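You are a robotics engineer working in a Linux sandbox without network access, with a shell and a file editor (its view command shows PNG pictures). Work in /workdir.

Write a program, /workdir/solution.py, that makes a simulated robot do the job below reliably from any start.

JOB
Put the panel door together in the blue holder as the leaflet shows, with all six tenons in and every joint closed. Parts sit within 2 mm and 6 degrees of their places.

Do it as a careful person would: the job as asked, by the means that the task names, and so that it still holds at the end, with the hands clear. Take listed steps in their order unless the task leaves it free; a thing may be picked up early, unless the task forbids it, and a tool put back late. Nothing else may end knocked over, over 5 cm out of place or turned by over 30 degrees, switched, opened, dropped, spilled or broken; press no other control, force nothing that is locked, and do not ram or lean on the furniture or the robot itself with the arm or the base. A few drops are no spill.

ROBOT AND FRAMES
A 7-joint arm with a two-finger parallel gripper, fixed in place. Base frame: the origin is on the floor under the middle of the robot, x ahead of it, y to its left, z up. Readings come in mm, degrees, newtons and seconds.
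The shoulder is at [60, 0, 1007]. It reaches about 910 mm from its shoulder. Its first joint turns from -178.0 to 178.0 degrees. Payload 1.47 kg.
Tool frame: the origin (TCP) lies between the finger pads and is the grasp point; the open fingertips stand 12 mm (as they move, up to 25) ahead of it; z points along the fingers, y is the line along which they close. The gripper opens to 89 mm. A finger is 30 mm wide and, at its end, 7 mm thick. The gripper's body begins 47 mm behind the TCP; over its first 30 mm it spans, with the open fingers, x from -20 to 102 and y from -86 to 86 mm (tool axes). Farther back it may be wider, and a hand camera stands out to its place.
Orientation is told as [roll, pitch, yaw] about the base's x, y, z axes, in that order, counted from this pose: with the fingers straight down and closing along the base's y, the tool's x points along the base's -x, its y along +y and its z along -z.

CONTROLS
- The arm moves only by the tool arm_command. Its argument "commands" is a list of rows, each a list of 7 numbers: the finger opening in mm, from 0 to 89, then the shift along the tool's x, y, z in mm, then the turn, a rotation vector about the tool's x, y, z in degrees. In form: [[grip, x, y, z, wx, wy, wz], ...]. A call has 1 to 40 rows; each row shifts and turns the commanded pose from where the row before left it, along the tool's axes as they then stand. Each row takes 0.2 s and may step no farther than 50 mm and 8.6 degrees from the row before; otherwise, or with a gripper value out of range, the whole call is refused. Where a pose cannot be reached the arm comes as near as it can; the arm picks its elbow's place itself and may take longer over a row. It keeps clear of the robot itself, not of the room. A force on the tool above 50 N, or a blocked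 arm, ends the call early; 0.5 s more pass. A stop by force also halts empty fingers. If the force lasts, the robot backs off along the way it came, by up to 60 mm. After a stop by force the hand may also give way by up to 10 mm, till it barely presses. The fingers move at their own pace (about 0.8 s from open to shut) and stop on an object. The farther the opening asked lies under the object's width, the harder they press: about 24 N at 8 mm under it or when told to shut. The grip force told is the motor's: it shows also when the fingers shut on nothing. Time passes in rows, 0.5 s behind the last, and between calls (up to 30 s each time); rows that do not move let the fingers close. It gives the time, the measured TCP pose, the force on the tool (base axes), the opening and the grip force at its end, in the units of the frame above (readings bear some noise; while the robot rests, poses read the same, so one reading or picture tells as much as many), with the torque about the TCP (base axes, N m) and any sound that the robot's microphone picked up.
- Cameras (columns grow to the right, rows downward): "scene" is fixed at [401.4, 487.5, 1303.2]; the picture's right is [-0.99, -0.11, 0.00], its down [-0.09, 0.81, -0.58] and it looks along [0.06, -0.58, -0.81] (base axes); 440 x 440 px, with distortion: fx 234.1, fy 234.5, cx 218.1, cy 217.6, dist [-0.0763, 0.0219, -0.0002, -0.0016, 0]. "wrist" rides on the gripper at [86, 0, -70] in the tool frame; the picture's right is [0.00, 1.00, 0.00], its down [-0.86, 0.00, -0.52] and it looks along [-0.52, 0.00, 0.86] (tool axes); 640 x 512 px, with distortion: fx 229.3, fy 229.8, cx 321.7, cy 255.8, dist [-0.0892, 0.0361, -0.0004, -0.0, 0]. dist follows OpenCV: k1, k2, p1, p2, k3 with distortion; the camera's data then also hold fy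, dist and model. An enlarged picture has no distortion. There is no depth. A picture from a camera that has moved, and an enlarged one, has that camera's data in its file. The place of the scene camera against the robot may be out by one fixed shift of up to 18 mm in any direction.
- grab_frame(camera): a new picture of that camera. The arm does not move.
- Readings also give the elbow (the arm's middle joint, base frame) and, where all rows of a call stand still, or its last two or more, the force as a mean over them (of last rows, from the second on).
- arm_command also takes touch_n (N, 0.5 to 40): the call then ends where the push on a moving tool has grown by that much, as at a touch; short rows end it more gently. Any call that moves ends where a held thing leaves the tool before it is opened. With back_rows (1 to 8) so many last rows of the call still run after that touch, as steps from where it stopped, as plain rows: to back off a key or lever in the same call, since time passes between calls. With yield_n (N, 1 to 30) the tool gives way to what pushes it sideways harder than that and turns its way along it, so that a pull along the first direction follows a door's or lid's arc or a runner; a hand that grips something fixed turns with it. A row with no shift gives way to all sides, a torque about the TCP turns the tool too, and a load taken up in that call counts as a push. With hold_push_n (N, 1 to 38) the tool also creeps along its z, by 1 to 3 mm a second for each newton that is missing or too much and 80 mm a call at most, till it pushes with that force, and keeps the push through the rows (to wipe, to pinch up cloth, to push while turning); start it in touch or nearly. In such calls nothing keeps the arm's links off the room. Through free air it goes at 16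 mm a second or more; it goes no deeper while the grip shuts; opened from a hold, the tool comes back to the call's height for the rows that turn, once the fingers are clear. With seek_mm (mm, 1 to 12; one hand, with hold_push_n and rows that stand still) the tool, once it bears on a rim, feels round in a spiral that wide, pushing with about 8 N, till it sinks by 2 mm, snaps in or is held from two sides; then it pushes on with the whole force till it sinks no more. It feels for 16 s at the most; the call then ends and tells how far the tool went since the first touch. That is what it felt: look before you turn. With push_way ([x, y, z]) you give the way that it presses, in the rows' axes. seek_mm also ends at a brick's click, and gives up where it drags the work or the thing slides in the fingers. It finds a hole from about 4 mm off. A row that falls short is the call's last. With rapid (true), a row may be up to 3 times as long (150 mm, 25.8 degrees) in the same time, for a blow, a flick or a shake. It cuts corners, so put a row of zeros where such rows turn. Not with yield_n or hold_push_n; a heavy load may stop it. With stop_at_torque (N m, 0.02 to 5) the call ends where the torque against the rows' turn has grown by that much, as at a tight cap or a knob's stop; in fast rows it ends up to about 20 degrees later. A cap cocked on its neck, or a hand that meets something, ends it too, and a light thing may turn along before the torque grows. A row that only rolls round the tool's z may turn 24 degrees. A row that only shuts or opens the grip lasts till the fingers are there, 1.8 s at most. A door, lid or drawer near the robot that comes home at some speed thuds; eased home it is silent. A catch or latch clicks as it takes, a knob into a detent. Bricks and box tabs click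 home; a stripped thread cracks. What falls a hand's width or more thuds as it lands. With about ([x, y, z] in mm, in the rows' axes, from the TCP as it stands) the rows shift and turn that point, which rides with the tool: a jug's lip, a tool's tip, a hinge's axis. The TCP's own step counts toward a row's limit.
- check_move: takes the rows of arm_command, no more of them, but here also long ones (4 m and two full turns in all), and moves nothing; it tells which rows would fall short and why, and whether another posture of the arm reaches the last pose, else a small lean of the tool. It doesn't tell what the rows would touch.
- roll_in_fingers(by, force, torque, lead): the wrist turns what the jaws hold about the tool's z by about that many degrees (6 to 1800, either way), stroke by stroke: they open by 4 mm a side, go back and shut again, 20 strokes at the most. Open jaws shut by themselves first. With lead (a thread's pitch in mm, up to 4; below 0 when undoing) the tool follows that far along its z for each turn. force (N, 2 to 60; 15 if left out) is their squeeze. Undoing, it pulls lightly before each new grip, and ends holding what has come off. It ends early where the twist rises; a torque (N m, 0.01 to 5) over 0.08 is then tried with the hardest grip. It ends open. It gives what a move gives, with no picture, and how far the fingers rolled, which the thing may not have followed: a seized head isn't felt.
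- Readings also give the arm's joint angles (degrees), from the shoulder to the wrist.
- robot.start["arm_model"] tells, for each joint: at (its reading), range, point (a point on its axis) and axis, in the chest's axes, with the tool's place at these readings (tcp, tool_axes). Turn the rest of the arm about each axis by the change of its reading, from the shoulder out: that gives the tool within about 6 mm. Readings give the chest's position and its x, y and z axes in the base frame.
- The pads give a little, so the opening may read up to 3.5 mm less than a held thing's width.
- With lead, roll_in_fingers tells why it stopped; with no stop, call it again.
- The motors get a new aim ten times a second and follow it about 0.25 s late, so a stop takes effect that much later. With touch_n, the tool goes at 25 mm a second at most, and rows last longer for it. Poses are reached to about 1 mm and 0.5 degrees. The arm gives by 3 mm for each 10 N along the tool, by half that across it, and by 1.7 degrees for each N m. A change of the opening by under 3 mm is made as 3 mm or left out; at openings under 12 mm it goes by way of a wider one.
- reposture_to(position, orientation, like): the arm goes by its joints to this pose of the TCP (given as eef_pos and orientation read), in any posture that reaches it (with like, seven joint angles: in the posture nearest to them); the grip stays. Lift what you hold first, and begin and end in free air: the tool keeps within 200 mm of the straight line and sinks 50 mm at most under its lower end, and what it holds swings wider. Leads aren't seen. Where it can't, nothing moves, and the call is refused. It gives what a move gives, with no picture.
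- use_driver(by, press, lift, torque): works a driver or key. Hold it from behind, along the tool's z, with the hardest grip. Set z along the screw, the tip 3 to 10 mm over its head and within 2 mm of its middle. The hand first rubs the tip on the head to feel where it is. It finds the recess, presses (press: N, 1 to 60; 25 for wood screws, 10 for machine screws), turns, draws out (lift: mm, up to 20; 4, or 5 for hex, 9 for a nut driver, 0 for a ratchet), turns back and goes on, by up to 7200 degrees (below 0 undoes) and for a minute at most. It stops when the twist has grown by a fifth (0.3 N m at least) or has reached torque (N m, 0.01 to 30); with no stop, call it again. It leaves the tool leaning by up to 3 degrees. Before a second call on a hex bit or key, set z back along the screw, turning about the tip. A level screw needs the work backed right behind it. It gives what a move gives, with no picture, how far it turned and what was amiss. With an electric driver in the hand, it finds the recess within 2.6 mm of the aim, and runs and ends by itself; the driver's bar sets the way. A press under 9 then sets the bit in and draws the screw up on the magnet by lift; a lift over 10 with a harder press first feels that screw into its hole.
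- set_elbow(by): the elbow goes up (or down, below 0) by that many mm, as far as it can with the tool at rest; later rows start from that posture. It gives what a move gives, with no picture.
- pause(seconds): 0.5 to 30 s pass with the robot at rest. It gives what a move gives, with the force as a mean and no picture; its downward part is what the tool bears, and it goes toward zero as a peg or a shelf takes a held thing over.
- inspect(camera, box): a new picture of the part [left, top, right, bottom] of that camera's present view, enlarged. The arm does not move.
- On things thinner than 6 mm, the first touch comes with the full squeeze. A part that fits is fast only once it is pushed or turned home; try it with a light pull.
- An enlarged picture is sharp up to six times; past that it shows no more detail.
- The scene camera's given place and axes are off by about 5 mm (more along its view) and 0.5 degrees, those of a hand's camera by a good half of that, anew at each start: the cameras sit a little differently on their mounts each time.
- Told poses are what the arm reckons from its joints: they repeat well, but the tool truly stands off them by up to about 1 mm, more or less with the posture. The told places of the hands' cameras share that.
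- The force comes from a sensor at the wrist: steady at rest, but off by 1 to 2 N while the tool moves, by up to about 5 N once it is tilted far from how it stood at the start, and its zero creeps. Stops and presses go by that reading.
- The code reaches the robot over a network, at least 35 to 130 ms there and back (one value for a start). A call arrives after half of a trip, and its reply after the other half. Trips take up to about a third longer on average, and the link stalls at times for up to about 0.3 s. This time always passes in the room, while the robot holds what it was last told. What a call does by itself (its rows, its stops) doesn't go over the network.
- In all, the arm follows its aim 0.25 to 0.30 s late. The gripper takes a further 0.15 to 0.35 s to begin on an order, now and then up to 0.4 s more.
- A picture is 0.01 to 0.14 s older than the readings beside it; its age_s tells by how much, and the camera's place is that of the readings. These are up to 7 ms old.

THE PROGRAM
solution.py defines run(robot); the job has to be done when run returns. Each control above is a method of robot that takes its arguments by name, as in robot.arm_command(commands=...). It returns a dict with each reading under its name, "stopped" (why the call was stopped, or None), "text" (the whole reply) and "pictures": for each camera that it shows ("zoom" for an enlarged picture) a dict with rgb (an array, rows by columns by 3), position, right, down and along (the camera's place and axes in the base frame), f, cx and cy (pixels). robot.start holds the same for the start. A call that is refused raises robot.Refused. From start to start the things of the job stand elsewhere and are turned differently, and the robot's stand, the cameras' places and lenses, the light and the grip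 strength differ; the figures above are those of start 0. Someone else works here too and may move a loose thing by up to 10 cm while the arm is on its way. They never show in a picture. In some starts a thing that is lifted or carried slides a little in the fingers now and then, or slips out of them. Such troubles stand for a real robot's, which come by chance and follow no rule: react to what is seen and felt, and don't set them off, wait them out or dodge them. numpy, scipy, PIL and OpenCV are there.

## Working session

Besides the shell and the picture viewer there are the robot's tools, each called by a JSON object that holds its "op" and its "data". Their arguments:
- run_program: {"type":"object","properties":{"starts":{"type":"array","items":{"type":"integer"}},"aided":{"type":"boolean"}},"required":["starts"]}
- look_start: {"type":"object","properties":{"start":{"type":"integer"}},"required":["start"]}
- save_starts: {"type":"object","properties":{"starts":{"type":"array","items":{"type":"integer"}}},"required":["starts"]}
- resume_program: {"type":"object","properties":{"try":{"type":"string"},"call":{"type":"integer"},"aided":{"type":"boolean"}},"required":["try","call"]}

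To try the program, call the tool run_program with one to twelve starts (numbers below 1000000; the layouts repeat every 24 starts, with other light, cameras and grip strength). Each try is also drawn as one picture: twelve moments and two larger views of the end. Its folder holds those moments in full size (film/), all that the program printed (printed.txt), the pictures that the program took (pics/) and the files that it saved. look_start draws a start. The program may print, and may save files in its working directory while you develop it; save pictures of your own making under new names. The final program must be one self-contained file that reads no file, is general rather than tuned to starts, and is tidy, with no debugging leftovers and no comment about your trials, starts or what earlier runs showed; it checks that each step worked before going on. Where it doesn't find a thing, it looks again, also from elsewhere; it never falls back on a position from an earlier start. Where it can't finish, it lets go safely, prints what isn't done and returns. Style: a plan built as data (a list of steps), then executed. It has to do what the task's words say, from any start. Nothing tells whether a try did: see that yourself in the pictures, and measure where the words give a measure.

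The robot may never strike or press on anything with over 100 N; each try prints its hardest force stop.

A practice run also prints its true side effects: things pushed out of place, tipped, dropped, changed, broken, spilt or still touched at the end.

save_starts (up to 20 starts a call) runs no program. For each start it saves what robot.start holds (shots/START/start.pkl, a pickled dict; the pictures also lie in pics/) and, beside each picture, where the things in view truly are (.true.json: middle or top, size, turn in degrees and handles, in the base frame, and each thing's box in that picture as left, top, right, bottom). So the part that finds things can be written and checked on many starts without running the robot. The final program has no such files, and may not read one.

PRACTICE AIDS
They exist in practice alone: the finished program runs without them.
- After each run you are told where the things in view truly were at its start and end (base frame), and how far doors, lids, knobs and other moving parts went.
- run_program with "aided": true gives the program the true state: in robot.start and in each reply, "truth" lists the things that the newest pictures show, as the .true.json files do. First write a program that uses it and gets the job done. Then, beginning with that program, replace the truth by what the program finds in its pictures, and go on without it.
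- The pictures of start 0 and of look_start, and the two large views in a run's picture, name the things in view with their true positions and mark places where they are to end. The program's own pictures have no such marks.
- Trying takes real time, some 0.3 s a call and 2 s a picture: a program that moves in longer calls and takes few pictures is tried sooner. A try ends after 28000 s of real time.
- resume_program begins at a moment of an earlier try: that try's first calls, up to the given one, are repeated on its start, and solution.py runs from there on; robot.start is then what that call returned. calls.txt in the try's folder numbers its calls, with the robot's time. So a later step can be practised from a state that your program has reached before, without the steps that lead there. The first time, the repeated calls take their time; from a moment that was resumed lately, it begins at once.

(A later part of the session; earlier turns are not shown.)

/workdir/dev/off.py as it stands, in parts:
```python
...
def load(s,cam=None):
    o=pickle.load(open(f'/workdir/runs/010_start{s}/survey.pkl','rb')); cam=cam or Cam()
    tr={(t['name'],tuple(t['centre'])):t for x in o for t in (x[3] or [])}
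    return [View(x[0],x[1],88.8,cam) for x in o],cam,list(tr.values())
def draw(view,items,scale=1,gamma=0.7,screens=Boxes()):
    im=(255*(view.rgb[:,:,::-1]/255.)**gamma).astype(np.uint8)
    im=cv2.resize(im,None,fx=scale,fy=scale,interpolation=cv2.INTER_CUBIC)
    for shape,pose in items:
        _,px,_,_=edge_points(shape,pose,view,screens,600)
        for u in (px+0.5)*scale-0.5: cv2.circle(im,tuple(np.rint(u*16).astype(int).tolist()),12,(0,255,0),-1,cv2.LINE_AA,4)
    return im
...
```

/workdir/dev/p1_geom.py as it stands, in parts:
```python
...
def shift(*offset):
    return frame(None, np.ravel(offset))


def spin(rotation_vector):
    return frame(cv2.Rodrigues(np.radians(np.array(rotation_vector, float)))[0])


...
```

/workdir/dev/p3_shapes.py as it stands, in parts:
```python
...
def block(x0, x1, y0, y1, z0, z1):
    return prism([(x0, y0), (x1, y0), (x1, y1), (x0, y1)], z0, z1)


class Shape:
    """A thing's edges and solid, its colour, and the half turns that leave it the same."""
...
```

```bash
cd /workdir/dev; cat p3_shapes.py p4_vision.py
```

```text
# ---------------------------------------------------------------- the kit

def ring(*corners):
    return list(zip(corners, corners[1:] + corners[:1]))


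def rim(x0, x1, y0, y1, z):
    return ring((x0, y0, z), (x1, y0, z), (x1, y1, z), (x0, y1, z))


def prism(outline, z0, z1):
    """The edges of an upright prism."""
    return (ring(*[(x, y, z0) for x, y in outline]) + ring(*[(x, y, z1) for x, y in outline])
            + [((x, y, z0), (x, y, z1)) for x, y in outline])


def block(x0, x1, y0, y1, z0, z1):
    return prism([(x0, y0), (x1, y0), (x1, y1), (x0, y1)], z0, z1)


class Shape:
    """A thing's edges and solid, its colour, and the half turns that leave it the same."""

    def __init__(self, name, edges, spans, colour=None, half_turns=()):
        self.name, self.colour = name, colour
        self.edges = np.array(edges, float)
        self.solid = Boxes.spanning(*spans)
        self.half = np.abs(self.edges).max((0, 1))
        self.hull = Boxes(np.eye(4), self.half)
        self.symmetries = [np.eye(4)] + [spin(axis * 180) for axis in half_turns]


JOINT_SPACING = 150.0


def stile_shape():
    edges = block(-170, 170, -10, 10, -20, 20)
    for x in (-JOINT_SPACING, 0, JOINT_SPACING):
        edges += rim(x - 10.2, x + 10.2, -4.2, 4.2, 20)
    edges += rim(12.3, 137.7, -3.5, 3.5, 20) + rim(-137.7, -12.3, -3.5, 3.5, 20)
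    return Shape("stile", edges, [(-170, 170, -10, 10, -20, 20)], "brown", [Z])


def rail_shape(name, both_grooved):
    grooved = [(20, -10), (20, -3.5), (12.3, -3.5), (12.3, 3.5), (20, 3.5), (20, 10)]
    other = grooved if both_grooved else [(20, -10), (20, 10)]
    edges = prism(grooved + [(-x, -y) for x, y in other], -62.5, 62.5)
    edges += rim(-10.2, 10.2, -4.2, 4.2, 62.5) + rim(-10.2, 10.2, -4.2, 4.2, -62.5)
    spans = [(-20, 20, 3.5, 10, -62.5, 62.5), (-20, 20, -10, -3.5, -62.5, 62.5),
             (-12.3 if both_grooved else -20, 12.3, -10, 10, -62.5, 62.5)]
    return Shape(name, edges, spans, "brown", [X, Y, Z] if both_grooved else [X])


def board_shape():
    spans = [(-390, 390, -225, 105, -19, -10), (-332, -268, -86, 86, -10, 10), (-357, -213, -201, -114, -10, 2),
             (250, 270, -150, 4, -10, 12), (330, 350, -150, 4, -10, 12)]
    edges = [edge for span in spans for edge in block(*span)]
    for y in (-65, 0, 65):
        edges += rim(-320.5, -279.5, y - 10.5, y + 10.5, 10)
    return Shape("parts board", edges, spans)


def holder_shape():
    spans = [(-185, 185, -40, 40, -10, 0)]
    for end in (1, -1):
        spans += [(end * 170.7, end * 180.5, -18, 18, 0, 14)]
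        spans += [(end * 90, end * 150, side * 10.7, side * 18.5, 0, 17.5) for side in (1, -1)]
    return Shape("holder", [edge for span in spans for edge in block(*span)], spans, "blue", [Z])


STILE = stile_shape()
END_RAIL = rail_shape("end rail", False)
MIDDLE_RAIL = rail_shape("middle rail", True)
BOARD = board_shape()
HOLDER = holder_shape()


# ---------------------------------------------------------------- pictures and edge fitting

class View:
    """One picture of the wrist camera, with the hand as it stood then."""

    def __init__(self, picture, tool, opening, camera):
        self.rgb = picture["rgb"]
        self.told = frame(np.c_[picture["right"], picture["down"], picture["along"]], picture["position"])
        self.focal = np.array([picture["f"], picture.get("fy", picture["f"])])
        self.centre = np.array([picture["cx"], picture["cy"]])
        self.distortion = picture.get("dist", np.zeros(5))
        self.tool, self.camera = tool, camera
        self.hand = (finger_boxes(opening) + HAND_BODY).at(tool)

    @property
    def pose(self):
        return self.pose_with(np.eye(4))

    def pose_with(self, remount):
        return self.tool @ remount @ self.camera.mount @ inverse(self.tool) @ self.told

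    @property
    def eye(self):
        return self.pose[:3, 3]

    def project(self, points, pose=None):
        """Pixels of base-frame points; those behind the camera land far outside."""
        local = carry(inverse(self.pose if pose is None else pose), points)
        x, y = (local[..., i] / np.maximum(local[..., 2], 1e-3) for i in (0, 1))
        k1, k2, p1, p2, k3 = self.distortion
        r2 = np.minimum(x * x + y * y, 5.0)
        radial = 1 + r2 * (k1 + r2 * (k2 + r2 * k3))
        bent = np.stack([x * radial + 2 * p1 * x * y + p2 * (r2 + 2 * x * x),
                         y * radial + 2 * p2 * x * y + p1 * (r2 + 2 * y * y)], -1)
        return bent * self.focal + self.centre

    def rays(self, pixels):
        lens = np.array([[self.focal[0], 0, self.centre[0]], [0, self.focal[1], self.centre[1]], [0, 0, 1]])
        flat = cv2.undistortPoints(np.array(pixels, float).reshape(-1, 1, 2), lens,
                                   np.array(self.distortion, float))[:, 0]
        return np.c_[flat, np.ones(len(flat))] @ self.pose[:3, :3].T

    def on_plane(self, pixels, height):
        rays = self.rays(pixels)
        return self.eye + rays * (height - self.eye[2]) / np.minimum(rays[:, 2:], -1e-3)

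    def within(self, pixels, margin=2):
        return ((pixels >= margin) & (pixels < np.array(self.rgb.shape[1::-1]) - 1 - margin)).all(-1)

    def sees(self, points, screens):
        seen = self.within(self.project(points))
        seen[seen] = ~(screens + self.hand).hide(points[seen], self.eye)
        return seen


def sample(image, pixels):
    """Interpolated values of an image at an array of pixels."""
    flat = np.clip(pixels.reshape(-1, 2), -10, 5000).astype(np.float32)
    grid = np.resize(flat, ((len(flat) + 999) // 1000, 1000, 2))
    values = cv2.remap(image, grid, None, cv2.INTER_LINEAR, borderMode=cv2.BORDER_REPLICATE)
    return values.reshape(-1, *image.shape[2:])[:len(flat)].reshape(*pixels.shape[:-1], *image.shape[2:])


def edge_points(shape, pose, view, screens, count):
    """Points on the shape's visible edges: own-frame places, pixels and picture normals."""
    starts, spans = shape.edges[:, 0], shape.edges[:, 1] - shape.edges[:, 0]
    fine = np.linspace(0, 1, 25)[:, None, None]
    traced = view.project(carry(pose, starts + spans * fine))
    lengths = np.linalg.norm(np.diff(traced, axis=0), axis=2) * view.within(traced[1:]) * view.within(traced[:-1])
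    spacing = max(5.0, lengths.sum() / count)
    numbers = np.where(lengths.sum(0) > 5, np.maximum(lengths.sum(0) / spacing, 3), 0).astype(int)
    owner = np.repeat(np.arange(len(starts)), numbers)
    if not len(owner):
        return np.zeros((0, 3)), np.zeros((0, 2)), np.zeros((0, 2)), owner
    part = np.concatenate([
        np.interp((np.arange(n) + 1) / (n + 1) * lengths[:, i].sum(),
                  np.r_[0, np.cumsum(lengths[:, i] + 1e-9)], fine.ravel())
        for i, n in enumerate(numbers)])
    local = starts[owner] + spans[owner] * part[:, None]
    seen = view.sees(carry(pose, local), screens + shape.solid.grown(-0.05).at(pose))
    local, owner = local[seen], owner[seen]
    pixels = view.project(carry(pose, local))
    along = unit(view.project(carry(pose, local + unit(spans[owner]) * 0.1)) - pixels)
    return local, pixels, along[:, ::-1] * (1, -1), owner


def edge_candidates(view, pixels, normals, reach, keep=6):
    """Where the colour steps along each normal, in pixels, and how clearly (0 to 1)."""
    offsets = np.arange(-reach - 3, reach + 4)
    beside = np.arange(-3, 4)[:, None, None] * (normals[:, ::-1] * (1, -1))[:, None, None]
    grid = pixels[:, None, None] + offsets[:, None] * normals[:, None, None] + beside
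    profile = sample(view.rgb.astype(np.float32), grid).mean(1)
    slope = np.linalg.norm(ndimage.gaussian_filter1d(profile, 0.9, axis=1, order=1), axis=2)
    before, here, after = slope[:, 2:-4], slope[:, 3:-3], slope[:, 4:-2]
    contrast = np.maximum(here - 0.9, 0) / (profile[:, 3:-3].mean(2) + 25)
    clearness = contrast / (contrast + 0.025) * (here > before) * (here >= after)
    places = offsets[3:-3] + np.clip(0.5 * (after - before) / (2 * here - before - after + 1e-6), -0.5, 0.5)
    best = np.argsort(-clearness, axis=1)[:, :keep]
    return np.take_along_axis(places, best, 1), np.take_along_axis(clearness, best, 1)


@dataclass
class Fit:
    pose: np.ndarray
    support: float
    points: int
    doubt: np.ndarray
    mount: np.ndarray


def best_change(jacobian, places, clearness, spread, centre, search):
    """The change of parameters that lays the edge points on the edge candidates."""
    typical = np.sqrt(((jacobian * spread) ** 2).sum(1).mean())
    changes, blur = np.zeros((1, len(spread))), 1.5
    if search:
        blur = max(1.5, 0.2 * typical)
        trials = np.random.default_rng(0).normal(size=(3000, len(spread))) * spread
        trials *= np.linspace(0, 1.3, len(trials))[:, None] ** 0.5
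        some = slice(None, None, max(1, len(jacobian) // 200))
        reach = int(np.abs(places).max()) + 2
        steps = np.arange(-reach, reach + 1)[:, None]
        table = (clearness[some, None] * np.exp(-0.5 * ((steps - places[some, None]) / blur) ** 2)).max(2)
        index = np.clip(np.rint(trials @ jacobian[some].T).astype(int) + reach, 0, 2 * reach)
        scores = table[np.arange(len(table)), index].sum(1)
        changes = np.r_[changes, trials[np.argsort(-scores)[:15]]]
    prior = np.diag(1 / spread ** 2) * len(jacobian) / 60
    for width in np.geomspace(blur, 0.7, 10):
        misses = places - (changes @ jacobian.T)[..., None]
        weights = clearness * np.exp(-0.5 * (misses / width) ** 2)
        score = weights.max(2).mean(1)
        weights /= (weights.sum(2, keepdims=True) + 0.15) * width ** 2
        normal = (jacobian.T * weights.sum(2)[:, None]) @ jacobian + prior
        pull = (weights * places).sum(2) @ jacobian + prior @ centre
        changes = np.linalg.solve(normal, pull[..., None])[..., 0]
    best = np.argmax(score - 0.004 * (((changes - centre) / spread) ** 2).sum(1))
    return changes[best], np.sqrt(np.diag(np.linalg.inv(normal[best])) * len(jacobian) / 60)


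def fit_edges(shape, pose, views, spread, screens=Boxes(), axes=None):
    """Refines a pose until the shape's edges lie on those in the views.

    The spread tells how far off the pose may be, as a nudge in the given axes
    (else the shape's own). Six more numbers let the camera's mount vary too.
    """
    spread = np.array(spread, float)
    axes = pose if axes is None else axes
    grip = inverse(axes) @ pose
    change, support, doubt, total = np.zeros(len(spread)), 0.0, spread, 0

    def unpack(values):
        return axes @ nudge(values) @ grip, nudge(values[6:]) if len(values) > 6 else np.eye(4)

    for stage in range(3):
        rows = []
        for view in views:
            placed, mount = unpack(change)
            local, _, normals, _ = edge_points(shape, placed, view, screens, 400)
            if len(local) < 4:
                continue
            pixels = [view.project(carry(moved, local), view.pose_with(mounted)) for moved, mounted
                      in map(unpack, change + np.r_[[0 * change], 0.01 * np.eye(len(change))])]
            jacobian = ((np.array(pixels[1:]) - pixels[0]) * normals).sum(2).T / 0.01
            typical = np.sqrt(((jacobian * spread) ** 2).sum(1).mean())
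            reach = int(np.clip(2.5 * typical, 5, 90)) if stage == 0 else 5
            rows.append((jacobian, *edge_candidates(view, pixels[0], normals, reach, 10 if stage == 0 else 4)))
        if not rows:
            return Fit(pose, 0.0, 0, spread, np.eye(4))
        jacobian, places, clearness = (np.concatenate(column) for column in zip(*rows))
        step, doubt = best_change(jacobian, places, clearness, spread, -change, stage == 0)
        change = change + step
        near = np.abs(places - (jacobian @ step)[:, None]) < 1.2
        support, total = ((clearness * near).max(1) > 0.2).mean(), len(jacobian)
    placed, mount = unpack(change)
    return Fit(placed, support, total, doubt, mount)
```

```bash
cd /workdir/dev; cat off.py t1.py; cat ../solution.py | tail -70
```

```text
"""offline helpers"""
import pickle,sys,time,glob,os
for f in sorted(glob.glob('/workdir/dev/p[0-9]_*.py')):
    exec(compile(open(f).read(),f,'exec'))
np.set_printoptions(precision=2,suppress=True,linewidth=170)
class Cam:
    def __init__(s): s.mount=np.eye(4)
def load(s,cam=None):
    o=pickle.load(open(f'/workdir/runs/010_start{s}/survey.pkl','rb')); cam=cam or Cam()
    tr={(t['name'],tuple(t['centre'])):t for x in o for t in (x[3] or [])}
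    return [View(x[0],x[1],88.8,cam) for x in o],cam,list(tr.values())
def draw(view,items,scale=1,gamma=0.7,screens=Boxes()):
    im=(255*(view.rgb[:,:,::-1]/255.)**gamma).astype(np.uint8)
    im=cv2.resize(im,None,fx=scale,fy=scale,interpolation=cv2.INTER_CUBIC)
    for shape,pose in items:
        _,px,_,_=edge_points(shape,pose,view,screens,600)
        for u in (px+0.5)*scale-0.5: cv2.circle(im,tuple(np.rint(u*16).astype(int).tolist()),12,(0,255,0),-1,cv2.LINE_AA,4)
    return im
def rectify(view,pose,x0,x1,y0,y1,res):
    xs=np.arange(x0,x1,1/res); ys=np.arange(y1,y0,-1/res)
    P=np.stack([*np.meshgrid(xs,ys),np.zeros((len(ys),len(xs)))],-1)
    im=sample(view.rgb,view.project(carry(pose,P)))
    return (255*(im[:,:,::-1]/255.)**0.7).astype(np.uint8)
def ruler(im,x0,y1,res,step=10):
    im=im.copy(); h,w=im.shape[:2]
    for x in np.arange(np.ceil(x0/step)*step,x0+w/res,step):
        u=int(round((x-x0)*res)); cv2.line(im,(u,0),(u,h),(0,0,255) if x%(5*step) else (0,255,255),1) if x%(5*step)==0 else cv2.line(im,(u,0),(u,8),(0,0,255),1)
        if x%(5*step)==0: cv2.putText(im,'%d'%x,(u+2,20),0,0.45,(0,255,255))
    for y in np.arange(np.floor(y1/step)*step,y1-h/res,-step):
        v=int(round((y1-y)*res)); cv2.line(im,(0,v),(w if y%(5*step)==0 else 8,v),(0,255,255),1)
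        if y%(5*step)==0: cv2.putText(im,'%d'%y,(10,v-2),0,0.45,(0,255,255))
    return im
def edge_offsets(shape,cases,reach=4,minlen=0,thresh=0.0):
    """cases: (pose, views, screens). Prints per-edge least-squares offsets in the shape's frame."""
    acc={}
    for pose,views,screens in cases:
        for v in views:
            loc,px,n,own=edge_points(shape,pose,v,screens,1500)
            if len(loc)<4: continue
            J=np.stack([((v.project(carry(pose,loc+0.01*a))-px)*n).sum(1)/0.01 for a in np.eye(3)],1)
            pl,cl=edge_candidates(v,px,n,reach,1)
            for j,p,c,o in zip(J,pl[:,0],cl[:,0],own):
                if c>0.3: acc.setdefault(o,[]).append((*j,p))
    for o in sorted(acc):
        A=np.array(acc[o]); w=np.ones(len(A))
        if len(A)<12 or np.linalg.norm(shape.edges[o,1]-shape.edges[o,0])<minlen: continue
        for it in range(8):
            x=np.linalg.solve((A[:,:3].T*w)@A[:,:3]+1.0*np.eye(3),(A[:,:3].T*w)@A[:,3]); r=A[:,3]-A[:,:3]@x; w=1/(1+(r/0.6)**2)
        if np.abs(x).max()>=thresh: print(shape.edges[o,0],shape.edges[o,1],'off',x,'n',len(A),'mad %.2f'%np.median(np.abs(r)))
def merged(*shapes):
    m=Shape('m',np.concatenate([s.edges for s in shapes]),[(0,1,0,1,0,1)]); m.solid=sum((s.solid for s in shapes[1:]),shapes[0].solid); return m
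exec(open('/workdir/dev/off.py').read())
from scipy.optimize import least_squares
H=merged(HOLDER,BOARD)
def fingers(o):
    e=[]
    for k in (1,-1):
        e+=[((15,k*o[0],-5),(15,k*o[0],7)),((o[1],k*47.3,11),(o[1],k*50.7,11)),((-9,k*44.4,o[2]),(9,k*44.4,o[2])),((o[3],k*44.4,-20),(o[3],k*44.4,6))]
    return Shape('f',e,[(0,1,0,1,200,201)])
o=np.array([52.4,14.3,11,-15.2]); D=[]
for s in range(12):
    views,cam,tr=load(s)
    c=[t for t in tr if t['name']=='door holder'][0]['centre']
    P=T0=shift(c[0],c[1],759)@spin(Z*-90)
    for k in range(2):
        f=fit_edges(H,P,views[:8],[2,2,2 if k==0 else .02,.3,.1,.3,4,3,5,.3,.3,.3]); cam.mount=f.mount@cam.mount; P=f.pose
        if k==0: cam.mount=shift(0,0,P[2,3]-759)@cam.mount; P[2,3]=759
    D.append((views,cam,P,T0))
def dets(o):
    out=[]
    for views,cam,P,T0 in D:
        v=views[8]; g=fit_edges(fingers(o),v.tool,[v],[2,2,2,.01,.01,.01])
        loc,px,n,own=edge_points(fingers(o),g.pose,v,Boxes(),400); pl,cl=edge_candidates(v,px,n,5,1)
        out.append((v,own,px+n*pl,n,loc,difference(v.tool,g.pose)[:3]))
    return out
for v,*_ in D: v[8].hand=Boxes()
for it in range(2):
    dd=dets(o)
    def res(x):
        F=fingers(x[:4]); r=[]
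        for i,(v,own,px,n,loc,d) in enumerate(dd):
            t=x[4+3*i:7+3*i]; a=v.project(carry(v.tool,F.edges[own,0]+t)); b=v.project(carry(v.tool,F.edges[own,1]+t))
            u=unit(b-a); r.append((px-a)[:,0]*u[:,1]-(px-a)[:,1]*u[:,0]); r.append(t*0.05)
        return np.concatenate(r)
    sol=least_squares(res,np.r_[o,np.concatenate([d[-1] for d in dd])],loss='soft_l1',f_scale=0.4); o=sol.x[:4]
    print(o,np.median(np.abs(sol.fun)),sol.x[4:].reshape(-1,3).mean(0),sol.x[4:].reshape(-1,3).std(0))
F=fingers(o); M={}
for s,(views,cam,P,T0) in enumerate(D):
    cam.mount=np.eye(4); v=views[8]
    for k in range(3):
        g=fit_edges(F,v.tool,[v],[4,4,4,.01,.01,.01] if k==0 else [.5,.5,.5,.01,.01,.01]); cam.mount=inverse(g.pose)@v.tool@cam.mount
        if k<2: f=fit_edges(H,P,views[:8],[2,2,2,.3,.2,.3,.01,.01,.01,.3,.3,.3]); cam.mount=f.mount@cam.mount; P=f.pose
    print(s,difference(np.eye(4),cam.mount),round(g.support,2),difference(T0,P),round(f.support,2)); M[s]=(cam.mount,P)
pickle.dump(M,open('/workdir/dev/mounts.pkl','wb'))
    def note(self, reply):
        turn = Rotation.from_euler("xyz", reply["orientation"], degrees=True)
        self.tool = frame(turn.as_matrix(), reply["eef_pos"]) @ TOOL_DOWN
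        self.force = np.array(reply["force"])
        self.gap = reply["finger_gap"]
        self.joints = np.array(reply["joint angles"])
        self.stopped = reply["stopped"]

    def follow(self, poses, **options):
        """Moves through the poses; returns False if the robot ended the move early."""
        path = [self.aim]
        for pose in poses:
            path += straight(path[-1], pose, 48, 8.4)
        for first in range(0, len(path) - 1, 40):
            leg = path[first:first + 41]
            rows = [[float(self.opening), *difference(a, b).tolist()] for a, b in zip(leg, leg[1:])]
            self.note(self.robot.arm_command(commands=rows, **options))
            self.aim = leg[-1]
            if self.stopped or distance(self.aim, self.tool)[0] > 12:
                self.aim = self.tool
                return False
        return True

    def move(self, pose, step=40.0, **options):
        return self.follow(straight(self.aim, pose, step), **options)

    def resync(self):
        """In free air the tool stands at its aim, so the reckoning may be corrected."""
        error = difference(self.aim, self.tool)
        far_off = np.linalg.norm(error[:3]) > 2 or np.linalg.norm(error[3:]) > 0.8
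        self.aim = self.aim @ nudge(error * (1.0 if far_off else 0.3))

    def set_fingers(self, opening):
        self.opening = float(np.clip(opening, 0, WIDE_OPEN))
        self.follow([self.aim] * 2)

    def rest(self):
        self.note(self.robot.pause(seconds=0.5))

    def reposture(self, pose):
        angles = Rotation.from_matrix((pose @ TOOL_DOWN)[:3, :3]).as_euler("xyz", degrees=True)
        self.note(self.robot.reposture_to(position=pose[:3, 3].tolist(), orientation=angles.tolist(),
                                          like=self.kinematics.elbow_up(pose).tolist()))
        self.aim = pose if distance(pose, self.tool)[0] < 3 else self.tool


import pickle
def run(robot):
    a=Arm(robot); k=a.kinematics; out=[]
    a.move(shift(0,0,1090-a.tool[2,3])@a.aim)
    def lean(b,t): return (spin(Z*b)[:3,:3]@(-Y*t))[:2]
    a.reposture(tool_pose((470,60,1090),187,lean(7,15)))
    def look(p,yaw,t,box=None):
        P=tool_pose(p,yaw,lean(k.bearing(np.array(p)) if box else yaw-180,t))
        while k.spare_reach(P)<20: P=shift(-unit(P[:3,3]*[1,1,0])*10)@P
        a.follow(k.sweep(a.aim,P)+[P])
        g=robot.inspect(camera='wrist',box=box) if box else robot.grab_frame(camera='wrist')
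        out.append((g['pictures']['zoom' if box else 'wrist'],a.tool,a.joints,g.get('truth')))
    look((470,60,1090),187,15)
    tr={t['name']:t for t in out[0][3]}
    b=np.array(tr['door holder']['centre'])-[60,0,0]
    look([b[0]-60,b[1]-220,1040],175,18)
    look([b[0]-50,b[1]+30,1060],180,28)
    look([b[0]-10,b[1]+230,1060],180,35)
    look([b[0]-70,b[1]+400,1060],195,30)
    look([b[0]-190,b[1]+300,1060],195,15)
    look([b[0]+20,b[1]-30,960],270,0,[120,0,520,320])
    look([b[0]+20,b[1]+30,960],90,0,[120,0,520,320])
    out.append((robot.inspect(camera='wrist',box=[190,210,450,418])['pictures']['zoom'],a.tool,a.joints,None))
    pickle.dump(out,open('survey.pkl','wb'))
```

```bash
cd /workdir; cat summ.txt | head -80; cat dev/t2.py; ls runs
```

```text
=== start 0 [288.0, 414.5, 1020.5] [0.0, 0.0, -0.1] chest [-0.1, 0.1, 1007.0] scene [ 401.4  487.5 1303.2] 229.3 234.1
   panel [582, -220, 818] -90 2;   panel [682, -220, 818] -90 2;   stile [535, 80, 769] -90 180;   stile [605, 71, 769] 103 0;   end rail [746, 457, 811] -11 0;   end rail [783, 205, 811] -77 0;   middle rail [733, 318, 811] -34 0;
    tenons [(520, 315, 767, -90), (520, 365, 767, -90), (520, 415, 767, -90), (575, 315, 767, -90), (575, 365, 767, -90), (575, 415, 767, -90)]
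=== start 1 [388.6, 11.8, 1059.9] [-0.1, 0.1, -0.1] chest [0.0, -0.1, 1006.9] scene [ 232.9  636.9 1309.4] 229.3 198.7
   holder [705, 80, 763] -90 0;   panel [582, -220, 818] -90 2;   panel [682, -220, 818] -90 2;   parts board [645, 80, 755] -90 0;   stile [535, 80, 769] -90 180;   stile [610, 80, 769] -90 0;   end rail [644, 448, 811] -19 0;   end rail [870, 351, 793] -5 54;   middle rail [750, 438, 811] -78 0;
    tenons [(520, 315, 767, -90), (520, 365, 767, -90), (520, 415, 767, -90), (575, 315, 767, -90), (575, 365, 767, -90), (575, 415, 767, -90)]
=== start 2 [462.5, -25.5, 994.4] [0.0, 0.0, 0.0] chest [-0.0, -0.0, 1006.9] scene [ 227.7  634.5 1307.8] 229.3 186.5
   holder [555, -20, 763] -90 0;   leaflet [793, 71, 873] -90 0;   panel [432, -320, 818] -90 2;   panel [532, -320, 818] -90 2;   parts board [495, -20, 755] -90 0;   stile [385, -20, 769] -90 180;   stile [440, -65, 769] -90 0;   end rail [531, 336, 811] -112 0;   end rail [638, 6, 811] 88 0;   middle rail [645, 218, 811] 13 0;
    tenons [(370, 215, 767, -90), (370, 265, 767, -90), (370, 315, 767, -90), (425, 215, 767, -90), (425, 265, 767, -90), (425, 315, 767, -90)]
=== start 3 [488.0, -217.0, 994.4] [0.0, 0.0, 0.0] chest [-0.1, 0.1, 1007.1] scene [  64.3  640.9 1307.4] 229.3 215.6
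   ?? {'name': 'blue t-shirt', 'centre': [612.0, -532.0, 758.0], 'corners': [[818.0, -558.0, 761.0], [844.0, -507.0, 750.0], [443.0, -417.0, 748.0], [368.0, -592.0, 748.0]], 'top_z': 796.0, 'own_corners': [[462.0, -647.0, 742.0], [545.0, -521.0, 765.0], [495.0, -594.0, 746.0], [374.0, -567.0, 747.0]], 'lies_open': 0.25, 'neck': [476.0, -404.0, 742.0], 'box': [-40, 66, 207, 363]}
   holder [605, 30, 763] -90 0;   panel [482, -270, 818] -90 2;   panel [583, -270, 818] -90 2;   parts board [545, 30, 755] -90 0;   stile [435, 30, 769] -90 180;   stile [510, 30, 769] -90 0;   end rail [561, 450, 802] 127 0;   end rail [670, 417, 811] 75 0;   middle rail [724, 386, 802] -87 0;
    tenons [(420, 265, 767, -90), (420, 315, 767, -90), (420, 365, 767, -90), (475, 265, 767, -90), (475, 315, 767, -90), (475, 365, 767, -90)]
=== start 4 [266.4, 420.2, 1003.3] [0.2, 0.0, 0.1] chest [-0.0, -0.0, 1007.1] scene [ 399.9  489.8 1301.7] 229.3 219.2
   holder [555, 180, 763] -90 0;   panel [432, -120, 818] -90 2;   panel [532, -120, 818] -90 2;   parts board [495, 180, 755] -90 0;   stile [385, 180, 769] -90 180;   stile [467, 220, 769] -96 0;   end rail [338, 372, 811] 19 0;   end rail [530, 401, 811] 65 0;   middle rail [639, 432, 811] -15 0;
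    tenons [(370, 415, 767, -90), (370, 465, 767, -90), (370, 515, 767, -90), (425, 415, 767, -90), (425, 465, 767, -90), (425, 515, 767, -90)]
=== start 5 [408.0, 338.3, 1000.2] [0.0, 0.0, -0.1] chest [0.0, -0.0, 1007.2] scene [  61.   639.4 1305.6] 229.3 237.8
   holder [605, 80, 763] -90 0;   panel [482, -220, 818] -90 2;   panel [582, -220, 818] -90 2;   parts board [545, 80, 755] -90 0;   stile [435, 80, 769] -90 180;   stile [510, 80, 769] -90 0;   end rail [550, 325, 811] -175 0;   end rail [699, 316, 811] -175 0;   middle rail [797, 430, 750] 104 90;
    tenons [(420, 315, 767, -90), (420, 365, 767, -90), (420, 415, 767, -90), (475, 315, 767, -90), (475, 365, 767, -90), (475, 415, 767, -90)]
=== start 6 [369.8, 126.6, 1052.9] [-0.1, 0.0, -0.1] chest [0.1, 0.1, 1007.1] scene [  63.8 -639.4 1468.1] 229.3 211.2
   holder [655, 30, 763] -90 0;   panel [532, -270, 818] -90 2;   panel [632, -270, 818] -90 2;   parts board [595, 30, 755] -90 0;   stile [485, 30, 769] -90 180;   stile [560, 30, 769] -90 0;   end rail [482, 457, 802] -116 0;   end rail [832, 313, 750] 90 90;   middle rail [756, 380, 811] 98 0;
    tenons [(470, 265, 767, -90), (470, 315, 767, -90), (470, 365, 767, -90), (525, 265, 767, -90), (525, 315, 767, -90), (525, 365, 767, -90)]
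=== start 7 [369.5, 98.4, 1079.2] [0.0, 0.0, -0.1] chest [0.2, -0.0, 1007.1] scene [ 402.3 -485.9 1464.6] 229.3 238.4
   holder [655, 80, 763] -90 0;   panel [532, -220, 818] -90 2;   panel [632, -220, 818] -90 2;   parts board [595, 80, 755] -90 0;   stile [485, 80, 769] -90 180;   stile [560, 80, 769] -90 0;   end rail [425, 498, 802] 64 0;   end rail [850, 340, 750] 77 90;   middle rail [712, 298, 811] 10 0;
    tenons [(470, 315, 767, -90), (470, 365, 767, -90), (470, 415, 767, -90), (525, 315, 767, -90), (525, 365, 767, -90), (525, 415, 767, -90)]
=== start 8 [335.5, 139.0, 1020.9] [0.0, -0.2, -0.3] chest [-0.1, -0.0, 1006.9] scene [ 405.1  488.8 1303.1] 229.3 227.1
   panel [582, -220, 818] -90 2;   panel [682, -220, 818] -90 2;   parts board [645, 80, 755] -90 0;   stile [535, 80, 769] -90 180;   stile [610, 80, 769] -90 0;   end rail [738, 437, 811] 13 0;   end rail [787, 130, 811] -148 0;   middle rail [752, 318, 811] 58 0;
    tenons [(520, 315, 767, -90), (520, 365, 767, -90), (520, 415, 767, -90), (575, 315, 767, -90), (575, 365, 767, -90), (575, 415, 767, -90)]
=== start 9 [477.9, -29.8, 1090.2] [0.0, 0.0, -0.1] chest [-0.2, 0.0, 1007.1] scene [  62.6  491.3 1465.6] 229.3 246.4
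   holder [655, -20, 763] -90 0;   panel [532, -320, 818] -90 2;   panel [632, -320, 818] -90 2;   parts board [595, -20, 755] -90 0;   stile [485, -20, 769] -90 180;   stile [560, -20, 769] -90 0;   end rail [590, 201, 811] -123 0;   end rail [744, 333, 811] 78 0;   middle rail [687, 360, 811] 161 0;
    tenons [(470, 215, 767, -90), (470, 265, 767, -90), (470, 315, 767, -90), (525, 215, 767, -90), (525, 265, 767, -90), (525, 315, 767, -90)]
=== start 10 [502.2, -181.4, 986.7] [0.0, 0.0, -0.1] chest [0.1, 0.1, 1007.0] scene [  62.6  639.  1307.1] 229.3 212.6
   ?? {'name': 'blue t-shirt', 'centre': [562.0, -432.0, 758.0], 'corners': [[768.0, -459.0, 761.0], [793.0, -407.0, 750.0], [393.0, -317.0, 748.0], [318.0, -492.0, 748.0]], 'top_z': 796.0, 'own_corners': [[412.0, -547.0, 742.0], [495.0, -421.0, 765.0], [445.0, -494.0, 746.0], [324.0, -467.0, 747.0]], 'lies_open': 0.25, 'neck': [426.0, -305.0, 742.0], 'box': [-49, -41, 234, 343]}
   holder [555, 130, 763] -90 0;   panel [432, -170, 818] -90 2;   panel [532, -170, 818] -90 2;   parts board [495, 130, 755] -90 0;   stile [385, 130, 769] -90 180;   stile [460, 130, 769] -90 0;   end rail [468, 357, 811] 112 0;   end rail [630, 476, 811] 7 0;   middle rail [601, 368, 811] -136 0;
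    tenons [(370, 365, 767, -90), (370, 415, 767, -90), (370, 465, 767, -90), (425, 365, 767, -90), (425, 415, 767, -90), (425, 465, 767, -90)]
=== start 11 [470.3, 252.8, 1022.3] [0.0, 0.0, 0.0] chest [-0.0, -0.1, 1006.9] scene [  62.7  640.4 1306.2] 229.3 196.1
   holder [655, 130, 763] -90 0;   panel [532, -170, 818] -90 2;   panel [633, -170, 818] -90 2;   parts board [595, 130, 755] -90 0;   stile [485, 130, 769] -90 180;   stile [560, 130, 769] -90 0;   end rail [445, 317, 811] 116 0;   end rail [645, 354, 811] 53 0;   middle rail [646, 492, 811] -133 0;
    tenons [(470, 365, 767, -90), (470, 415, 767, -90), (470, 465, 767, -90), (525, 365, 767, -90), (525, 415, 767, -90), (525, 465, 767, -90)]
=== start 12 [387.5, 116.9, 1088.9] [0.0, 0.0, 0.0] chest [0.1, 0.1, 1006.9] scene [  65.2 -489.5 1309.8] 229.3 207.0
   holder [605, 30, 763] -90 0;   panel [482, -270, 818] -90 2;   panel [582, -270, 818] -90 2;   parts board [545, 30, 755] -90 0;   stile [435, 30, 769] -90 180;   stile [510, 30, 769] -90 0;   end rail [518, 383, 811] 99 0;   end rail [614, 410, 811] -164 0;   middle rail [635, 270, 811] -174 0;
    tenons [(420, 265, 767, -90), (420, 315, 767, -90), (420, 365, 767, -90), (475, 265, 767, -90), (475, 315, 767, -90), (475, 365, 767, -90)]
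=== start 13 [375.6, 112.2, 1051.7] [0.1, 0.0, -0.2] chest [0.0, -0.1, 1007.0] scene [  62.7  492.3 1305.2] 229.3 208.5
   holder [555, 130, 763] -90 0;   panel [432, -170, 818] -90 2;   panel [532, -170, 818] -90 2;   parts board [495, 130, 755] -90 0;   stile [385, 130, 769] -90 180;   stile [460, 130, 769] -90 0;   end rail [435, 557, 802] -142 0;   end rail [613, 356, 811] 27 0;   middle rail [545, 501, 811] 24 0;
    tenons [(370, 365, 767, -90), (370, 415, 767, -90), (370, 465, 767, -90), (425, 365, 767, -90), (425, 415, 767, -90), (425, 465, 767, -90)]
=== start 14 [396.2, 273.8, 1085.1] [0.1, -0.1, -0.1] chest [0.0, -0.0, 1006.9] scene [  62.7  639.1 1307.2] 229.3 226.9
   panel [532, -270, 818] -90 2;   panel [632, -270, 818] -90 2;   parts board [595, 30, 755] -90 0;   stile [485, 30, 769] -90 180;   stile [560, 30, 769] -90 0;   end rail [640, 266, 811] -176 0;   end rail [729, 119, 811] -145 0;   middle rail [648, 399, 811] 4 0;
    tenons [(470, 265, 767, -90), (470, 315, 767, -90), (470, 365, 767, -90), (525, 265, 767, -90), (525, 315, 767, -90), (525, 365, 767, -90)]
=== start 15 [440.6, 302.0, 1031.5] [0.0, 0.0, 0.0] chest [0.0, 0.1, 1006.8] scene [  64.1 -638.6 1309.1] 229.3 206.9
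   holder [555, -20, 763] -90 0;   panel [432, -320, 818] -90 2;   panel [533, -320, 818] -90 2;   parts board [495, -20, 755] -90 0;   stile [385, -20, 769] -90 180;   stile [460, -20, 769] -90 0;   end rail [455, 396, 802] 2 0;   end rail [684, 251, 802] 99 0;   middle rail [589, 213, 811] 148 0;
    tenons [(370, 215, 767, -90), (370, 265, 767, -90), (370, 315, 767, -90), (425, 215, 767, -90), (425, 265, 767, -90), (425, 315, 767, -90)]
=== start 16 [255.2, 414.9, 1031.1] [0.0, 0.0, -0.1] chest [0.1, -0.2, 1006.9] scene [ 395.1 -486.6 1464.6] 229.3 207.3
   panel [432, -170, 818] -90 2;   panel [532, -170, 818] -90 2;   stile [385, 130, 769] -90 180;   stile [460, 130, 769] -90 0;   end rail [331, 348, 811] -136 0;   end rail [686, 465, 802] 74 0;   middle rail [601, 495, 811] -77 0;
    tenons [(370, 365, 767, -90), (370, 415, 767, -90), (370, 465, 767, -90), (425, 365, 767, -90), (425, 415, 767, -90), (425, 465, 767, -90)]
=== start 17 [418.4, 25.3, 1025.4] [0.0, 0.0, -0.1] chest [-0.0, -0.1, 1006.9] scene [  61.1 -637.6 1467. ] 229.3 184.7
   holder [655, -20, 763] -90 0;   panel [532, -320, 818] -90 2;   panel [632, -320, 818] -90 2;   parts board [595, -20, 755] -90 0;   stile [485, -20, 769] -90 180;   stile [560, -20, 769] -90 0;   end rail [626, 204, 811] 0 0;   end rail [724, 402, 802] -22 0;   middle rail [735, 202, 811] -152 0;
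    tenons [(470, 215, 767, -90), (470, 265, 767, -90), (470, 315, 767, -90), (525, 215, 767, -90), (525, 265, 767, -90), (525, 315, 767, -90)]
=== start 18 [353.1, 152.8, 1031.3] [-0.1, 0.0, 0.0] chest [-0.2, -0.0, 1007.1] scene [  62.  -639.4 1306.3] 229.3 202.7
   holder [655, -20, 763] -90 0;   panel [532, -320, 818] -90 2;   panel [632, -320, 818] -90 2;   parts board [595, -20, 755] -90 0;   stile [485, -20, 769] -90 180;   stile [560, -20, 769] -90 0;   end rail [733, 70, 811] -56 0;   end rail [846, 339, 760] -169 90;   middle rail [751, 214, 811] -178 0;
    tenons [(470, 215, 767, -90), (470, 265, 767, -90), (470, 315, 767, -90), (525, 215, 767, -90), (525, 265, 767, -90), (525, 315, 767, -90)]
=== start 19 [395.1, 184.7, 1023.2] [0.0, 0.0, 0.0] chest [-0.1, -0.1, 1007.0] scene [  54.1 -636.4 1464.5] 229.3 180.6
   holder [605, 80, 763] -90 0;   panel [482, -220, 818] -90 2;   panel [582, -220, 818] -90 2;   parts board [545, 80, 755] -90 0;   stile [435, 80, 769] -90 180;   stile [510, 80, 769] -90 0;   end rail [652, 435, 811] 107 0;   end rail [682, 223, 811] -42 0;   middle rail [736, 441, 802] 107 0;
    tenons [(420, 315, 767, -90), (420, 365, 767, -90), (420, 415, 767, -90), (475, 315, 767, -90), (475, 365, 767, -90), (475, 415, 767, -90)]
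=== start 20 [449.4, 288.3, 1037.5] [0.0, 0.0, 0.0] chest [0.0, 0.2, 1007.1] scene [  62.4  637.  1308.8] 229.3 210.6
   holder [605, 30, 763] -90 0;   panel [482, -270, 818] -90 2;   panel [583, -270, 818] -90 2;   parts board [545, 30, 755] -90 0;   stile [435, 30, 769] -90 180;   stile [519, -24, 769] 98 0;   end rail [561, 262, 811] 16 0;   end rail [631, 266, 811] 116 0;   middle rail [793, 413, 760] -179 90;
    tenons [(420, 265, 767, -90), (420, 315, 767, -90), (420, 365, 767, -90), (475, 265, 767, -90), (475, 315, 767, -90), (475, 365, 767, -90)]
=== start 21 [459.3, -58.5, 995.7] [0.0, 0.0, 0.0] chest [0.1, 0.1, 1006.9] scene [  59.8  635.8 1307.9] 229.3 214.1
   holder [555, 130, 763] -90 0;   panel [432, -170, 818] -90 2;   panel [532, -170, 818] -90 2;   parts board [495, 130, 755] -90 0;   stile [385, 130, 769] -90 180;   stile [436, 102, 769] 88 0;   end rail [473, 365, 811] 141 0;   end rail [634, 344, 811] -11 0;   middle rail [620, 480, 811] -21 0;
    tenons [(370, 365, 767, -90), (370, 415, 767, -90), (370, 465, 767, -90), (425, 365, 767, -90), (425, 415, 767, -90), (425, 465, 767, -90)]
=== start 22 [232.7, 451.5, 1063.8] [0.0, 0.0, -0.1] chest [-0.1, 0.2, 1006.8] scene [ 404.7 -485.7 1465.4] 229.3 214.6
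   panel [432, -220, 818] -90 2;   panel [532, -220, 818] -90 2;   stile [385, 80, 769] -90 180;   stile [460, 80, 769] -90 0;   end rail [474, 445, 811] 37 0;   end rail [637, 321, 811] 116 0;   middle rail [644, 259, 811] -121 0;
    tenons [(370, 315, 767, -90), (370, 365, 767, -90), (370, 415, 767, -90), (425, 315, 767, -90), (425, 365, 767, -90), (425, 415, 767, -90)]
=== start 23 [250.6, 259.9, 1062.4] [0.0, 0.0, 0.0] chest [0.0, -0.1, 1007.0] scene [ 229.6  491.5 1303.5] 229.3 233.0
   panel [482, -120, 818] -90 2;   panel [582, -120, 818] -90 2;   parts board [545, 180, 755] -90 0;   stile [435, 180, 769] -90 180;   stile [510, 180, 769] -90 0;   end rail [585, 535, 811] 43 0;   end rail [695, 235, 811] 69 0;   middle rail [667, 549, 811] -90 0;
    tenons [(420, 415, 767, -90), (420, 465, 767, -90), (420, 515, 767, -90), (475, 415, 767, -90), (475, 465, 767, -90), (475, 515, 767, -90)]
exec(open('/workdir/dev/off.py').read())
M=pickle.load(open('/workdir/dev/mounts.pkl','rb'))
F=Shape('f',[e for k in (1,-1) for e in block(-15,15,k*44.4,k*51.4,-25,12.2)],[(-15,15,k*44.4,k*51.4,-25,12.2) for k in (1,-1)])
r=[]
for s in (9,1):
    views,cam,tr=load(s); cam.mount,P=M[s]; v=views[8]; v.hand=Boxes()
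    im=draw(v,[(F,v.tool)],3,0.4)
    r.append(np.hstack([im[480:1400,0:500],im[480:1400,1420:1920]]))
cv2.imwrite('pics/a.png',np.hstack(r)[:,:1500])
002_start1
004_start2
005_start2
006_start2
007_start1
007_start7
008_start12
009_start12
010_start0
010_start1
010_start10
010_start11
010_start2
010_start3
010_start4
010_start5
010_start6
010_start7
010_start8
010_start9
```

```bash
cd /workdir/dev; cat > m1.py <<'E'
exec(open('/workdir/dev/off.py').read())
s=int(sys.argv[1])
views,cam,tr=load(s)
ims=[(255*(v.rgb[:,:,::-1]/255.)**0.7).astype(np.uint8) for v in views[:6]]
cv2.imwrite('/tmp/m.png',np.vstack([np.hstack(ims[:3]),np.hstack(ims[3:])]))
for t in tr: print(t)
E
python m1.py 5 | cut -c1-250
```

```text
{'name': 'door stile', 'centre': [510.0, 80.0, 769.0], 'size': [340.0, 20.0, 40.0], 'yaw': -90.0, 'tilt': 0, 'foot_top_z': [749.0, 789.0]}
{'name': 'door stile', 'centre': [435.0, 80.0, 769.0], 'size': [340.0, 20.0, 40.0], 'yaw': -90.0, 'tilt': 180, 'foot_top_z': [749.0, 789.0]}
{'name': 'end rail', 'centre': [550.0, 325.0, 811.0], 'size': [40.0, 20.0, 125.0], 'yaw': -175.0, 'tilt': 0, 'foot_top_z': [749.0, 874.0]}
{'name': 'middle rail', 'centre': [797.0, 430.0, 750.0], 'size': [40.0, 20.0, 125.0], 'yaw': 104.0, 'tilt': 90, 'foot_top_z': [740.0, 760.0]}
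{'name': 'end rail', 'centre': [699.0, 316.0, 811.0], 'size': [40.0, 20.0, 125.0], 'yaw': -175.0, 'tilt': 0, 'foot_top_z': [749.0, 874.0]}
{'name': 'loose tenon', 'centre': [420.0, 415.0, 767.0], 'size': [20.0, 8.0, 36.0], 'yaw': -90.0, 'tilt': 0, 'foot_top_z': [749.0, 785.0]}
{'name': 'loose tenon', 'centre': [420.0, 365.0, 767.0], 'size': [20.0, 8.0, 36.0], 'yaw': -90.0, 'tilt': 0, 'foot_top_z': [749.0, 785.0]}
{'name': 'loose tenon', 'centre': [420.0, 315.0, 767.0], 'size': [20.0, 8.0, 36.0], 'yaw': -90.0, 'tilt': 0, 'foot_top_z': [749.0, 785.0]}
{'name': 'loose tenon', 'centre': [475.0, 415.0, 767.0], 'size': [20.0, 8.0, 36.0], 'yaw': -90.0, 'tilt': 0, 'foot_top_z': [749.0, 785.0]}
{'name': 'loose tenon', 'centre': [475.0, 365.0, 767.0], 'size': [20.0, 8.0, 36.0], 'yaw': -90.0, 'tilt': 0, 'foot_top_z': [749.0, 785.0]}
{'name': 'loose tenon', 'centre': [475.0, 315.0, 767.0], 'size': [20.0, 8.0, 36.0], 'yaw': -90.0, 'tilt': 0, 'foot_top_z': [749.0, 785.0]}
{'name': 'door panel', 'centre': [482.0, -220.0, 818.0], 'size': [122.0, 6.0, 138.0], 'yaw': -90.0, 'tilt': 2, 'foot_top_z': [749.0, 887.0]}
{'name': 'door panel', 'centre': [582.0, -220.0, 818.0], 'size': [122.0, 6.0, 138.0], 'yaw': -90.0, 'tilt': 2, 'foot_top_z': [749.0, 887.0]}
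{'name': 'door parts board', 'centre': [545.0, 80.0, 755.0], 'size': [780.0, 330.0, 31.0], 'yaw': -90.0, 'tilt': 0, 'foot_top_z': [740.0, 771.0]}
{'name': 'door holder', 'centre': [605.0, 80.0, 763.0], 'size': [370.0, 80.0, 28.0], 'yaw': -90.0, 'tilt': 0, 'foot_top_z': [749.0, 777.0]}
{'name': 'door leaflet', 'centre': [872.0, 78.0, 873.0], 'size': [420.0, 193.0, 265.0], 'yaw': -94.0, 'tilt': 0, 'foot_top_z': [740.0, 1005.0]}
{'name': 'cross screwdriver', 'centre': [750.0, 780.0, 895.0], 'size': [204.0, 34.0, 31.0], 'yaw': -94.0, 'tilt': 0, 'foot_top_z': [880.0, 911.0], 'handles': [[754.0, 836.0, 895.0]]}
```

View /tmp/m.png

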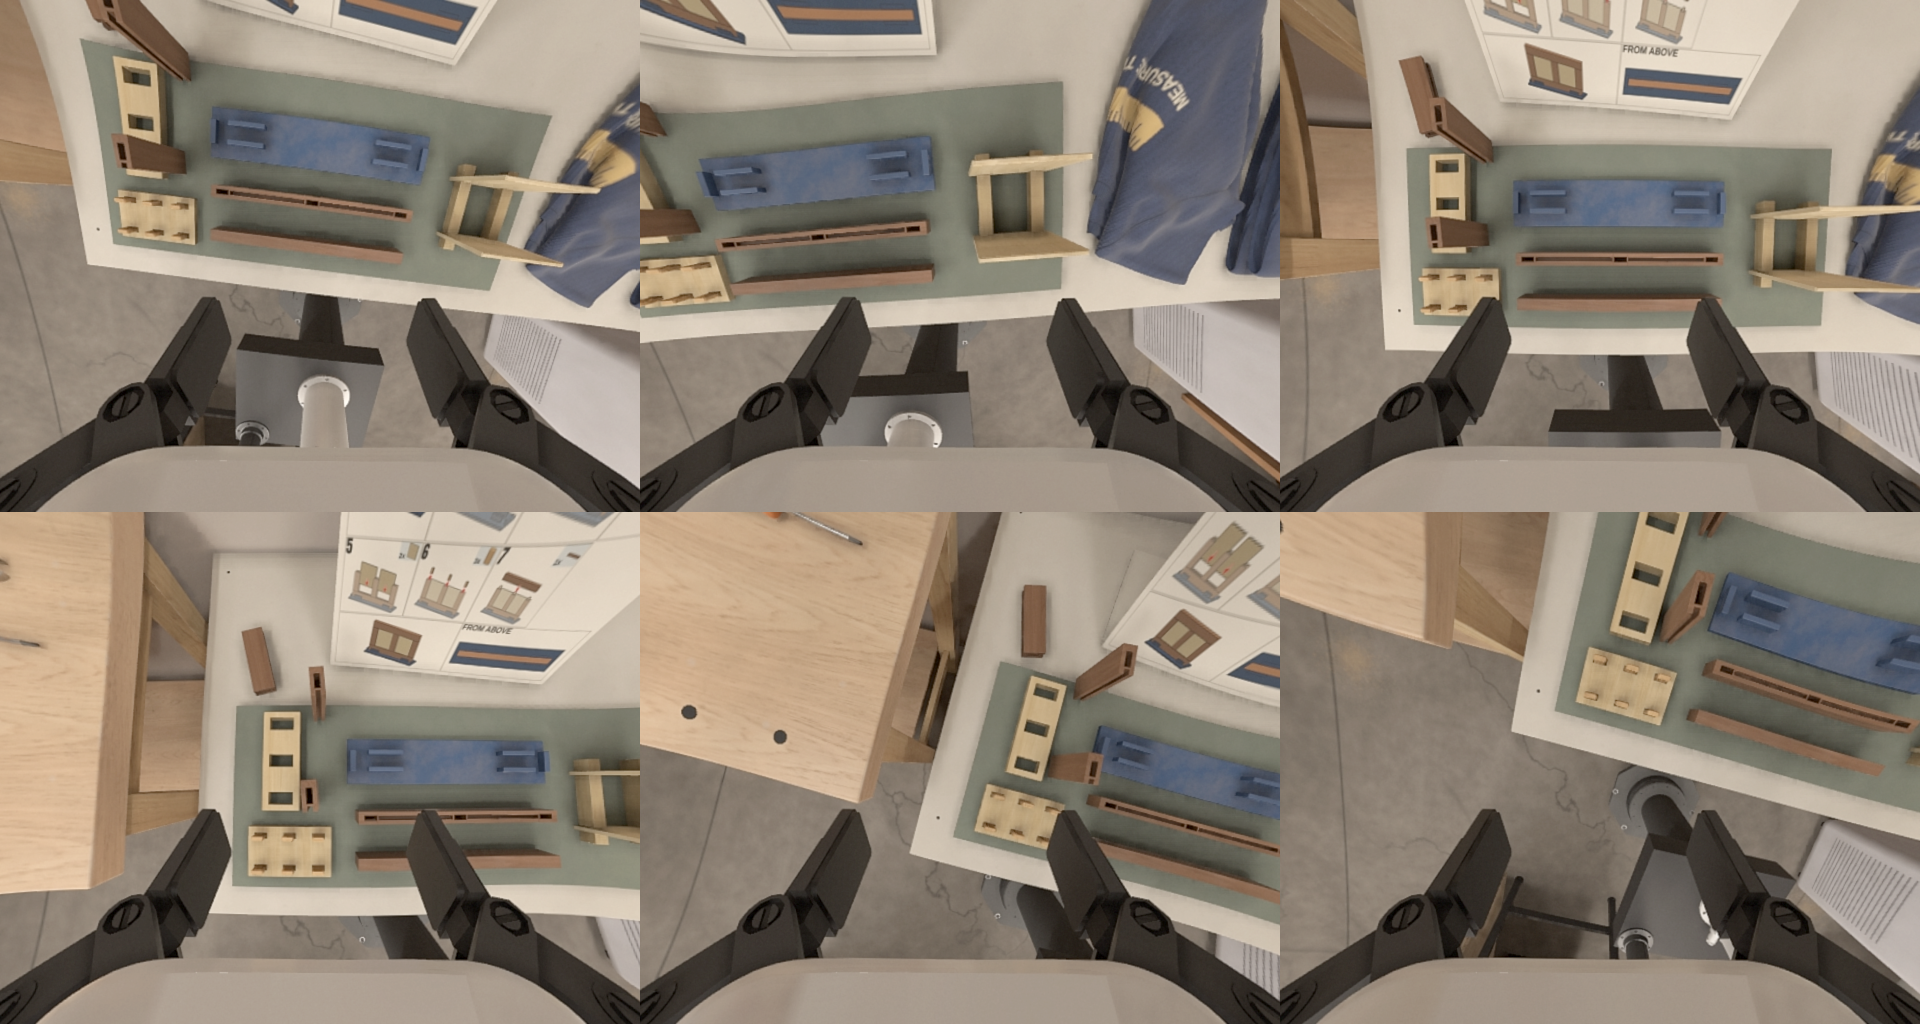

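```bash
cd /workdir/dev; cat > t3.py <<'E'
exec(open('/workdir/dev/off.py').read())
M=pickle.load(open('/workdir/dev/mounts.pkl','rb'))
r=[]
for s,i in ((1,3),(6,3),(7,4),(5,2)):
    views,cam,tr=load(s); cam.mount,P=M[s]
    L=[t for t in tr if 'leaflet' in t['name']][0]; print(s,L['centre'],L['yaw'],L['size'],P[:3,3])
    T=shift(*L['centre'][:2],740)@spin(Z*L['yaw'])
    S=Shape('l',block(-210,210,-96.5,96.5,0,265),[(0,1,0,1,-50,-49)])
    r.append(draw(views[i],[(S,T)],2,1.0)[:520,250:1280-130])
cv2.imwrite('/tmp/m.png',np.vstack([np.hstack(r[:2]),np.hstack(r[2:])]))
E
python t3.py
```

```text
1 [969.0, 131.0, 873.0] -96.0 [420.0, 193.0, 265.0] [703.84  80.3  757.15]
6 [915.0, 63.0, 873.0] -96.0 [420.0, 193.0, 265.0] [654.47  29.62 758.65]
7 [877.0, 68.0, 873.0] -90.0 [420.0, 193.0, 265.0] [655.08  79.41 758.2 ]
5 [872.0, 78.0, 873.0] -94.0 [420.0, 193.0, 265.0] [604.74  80.13 757.9 ]
```

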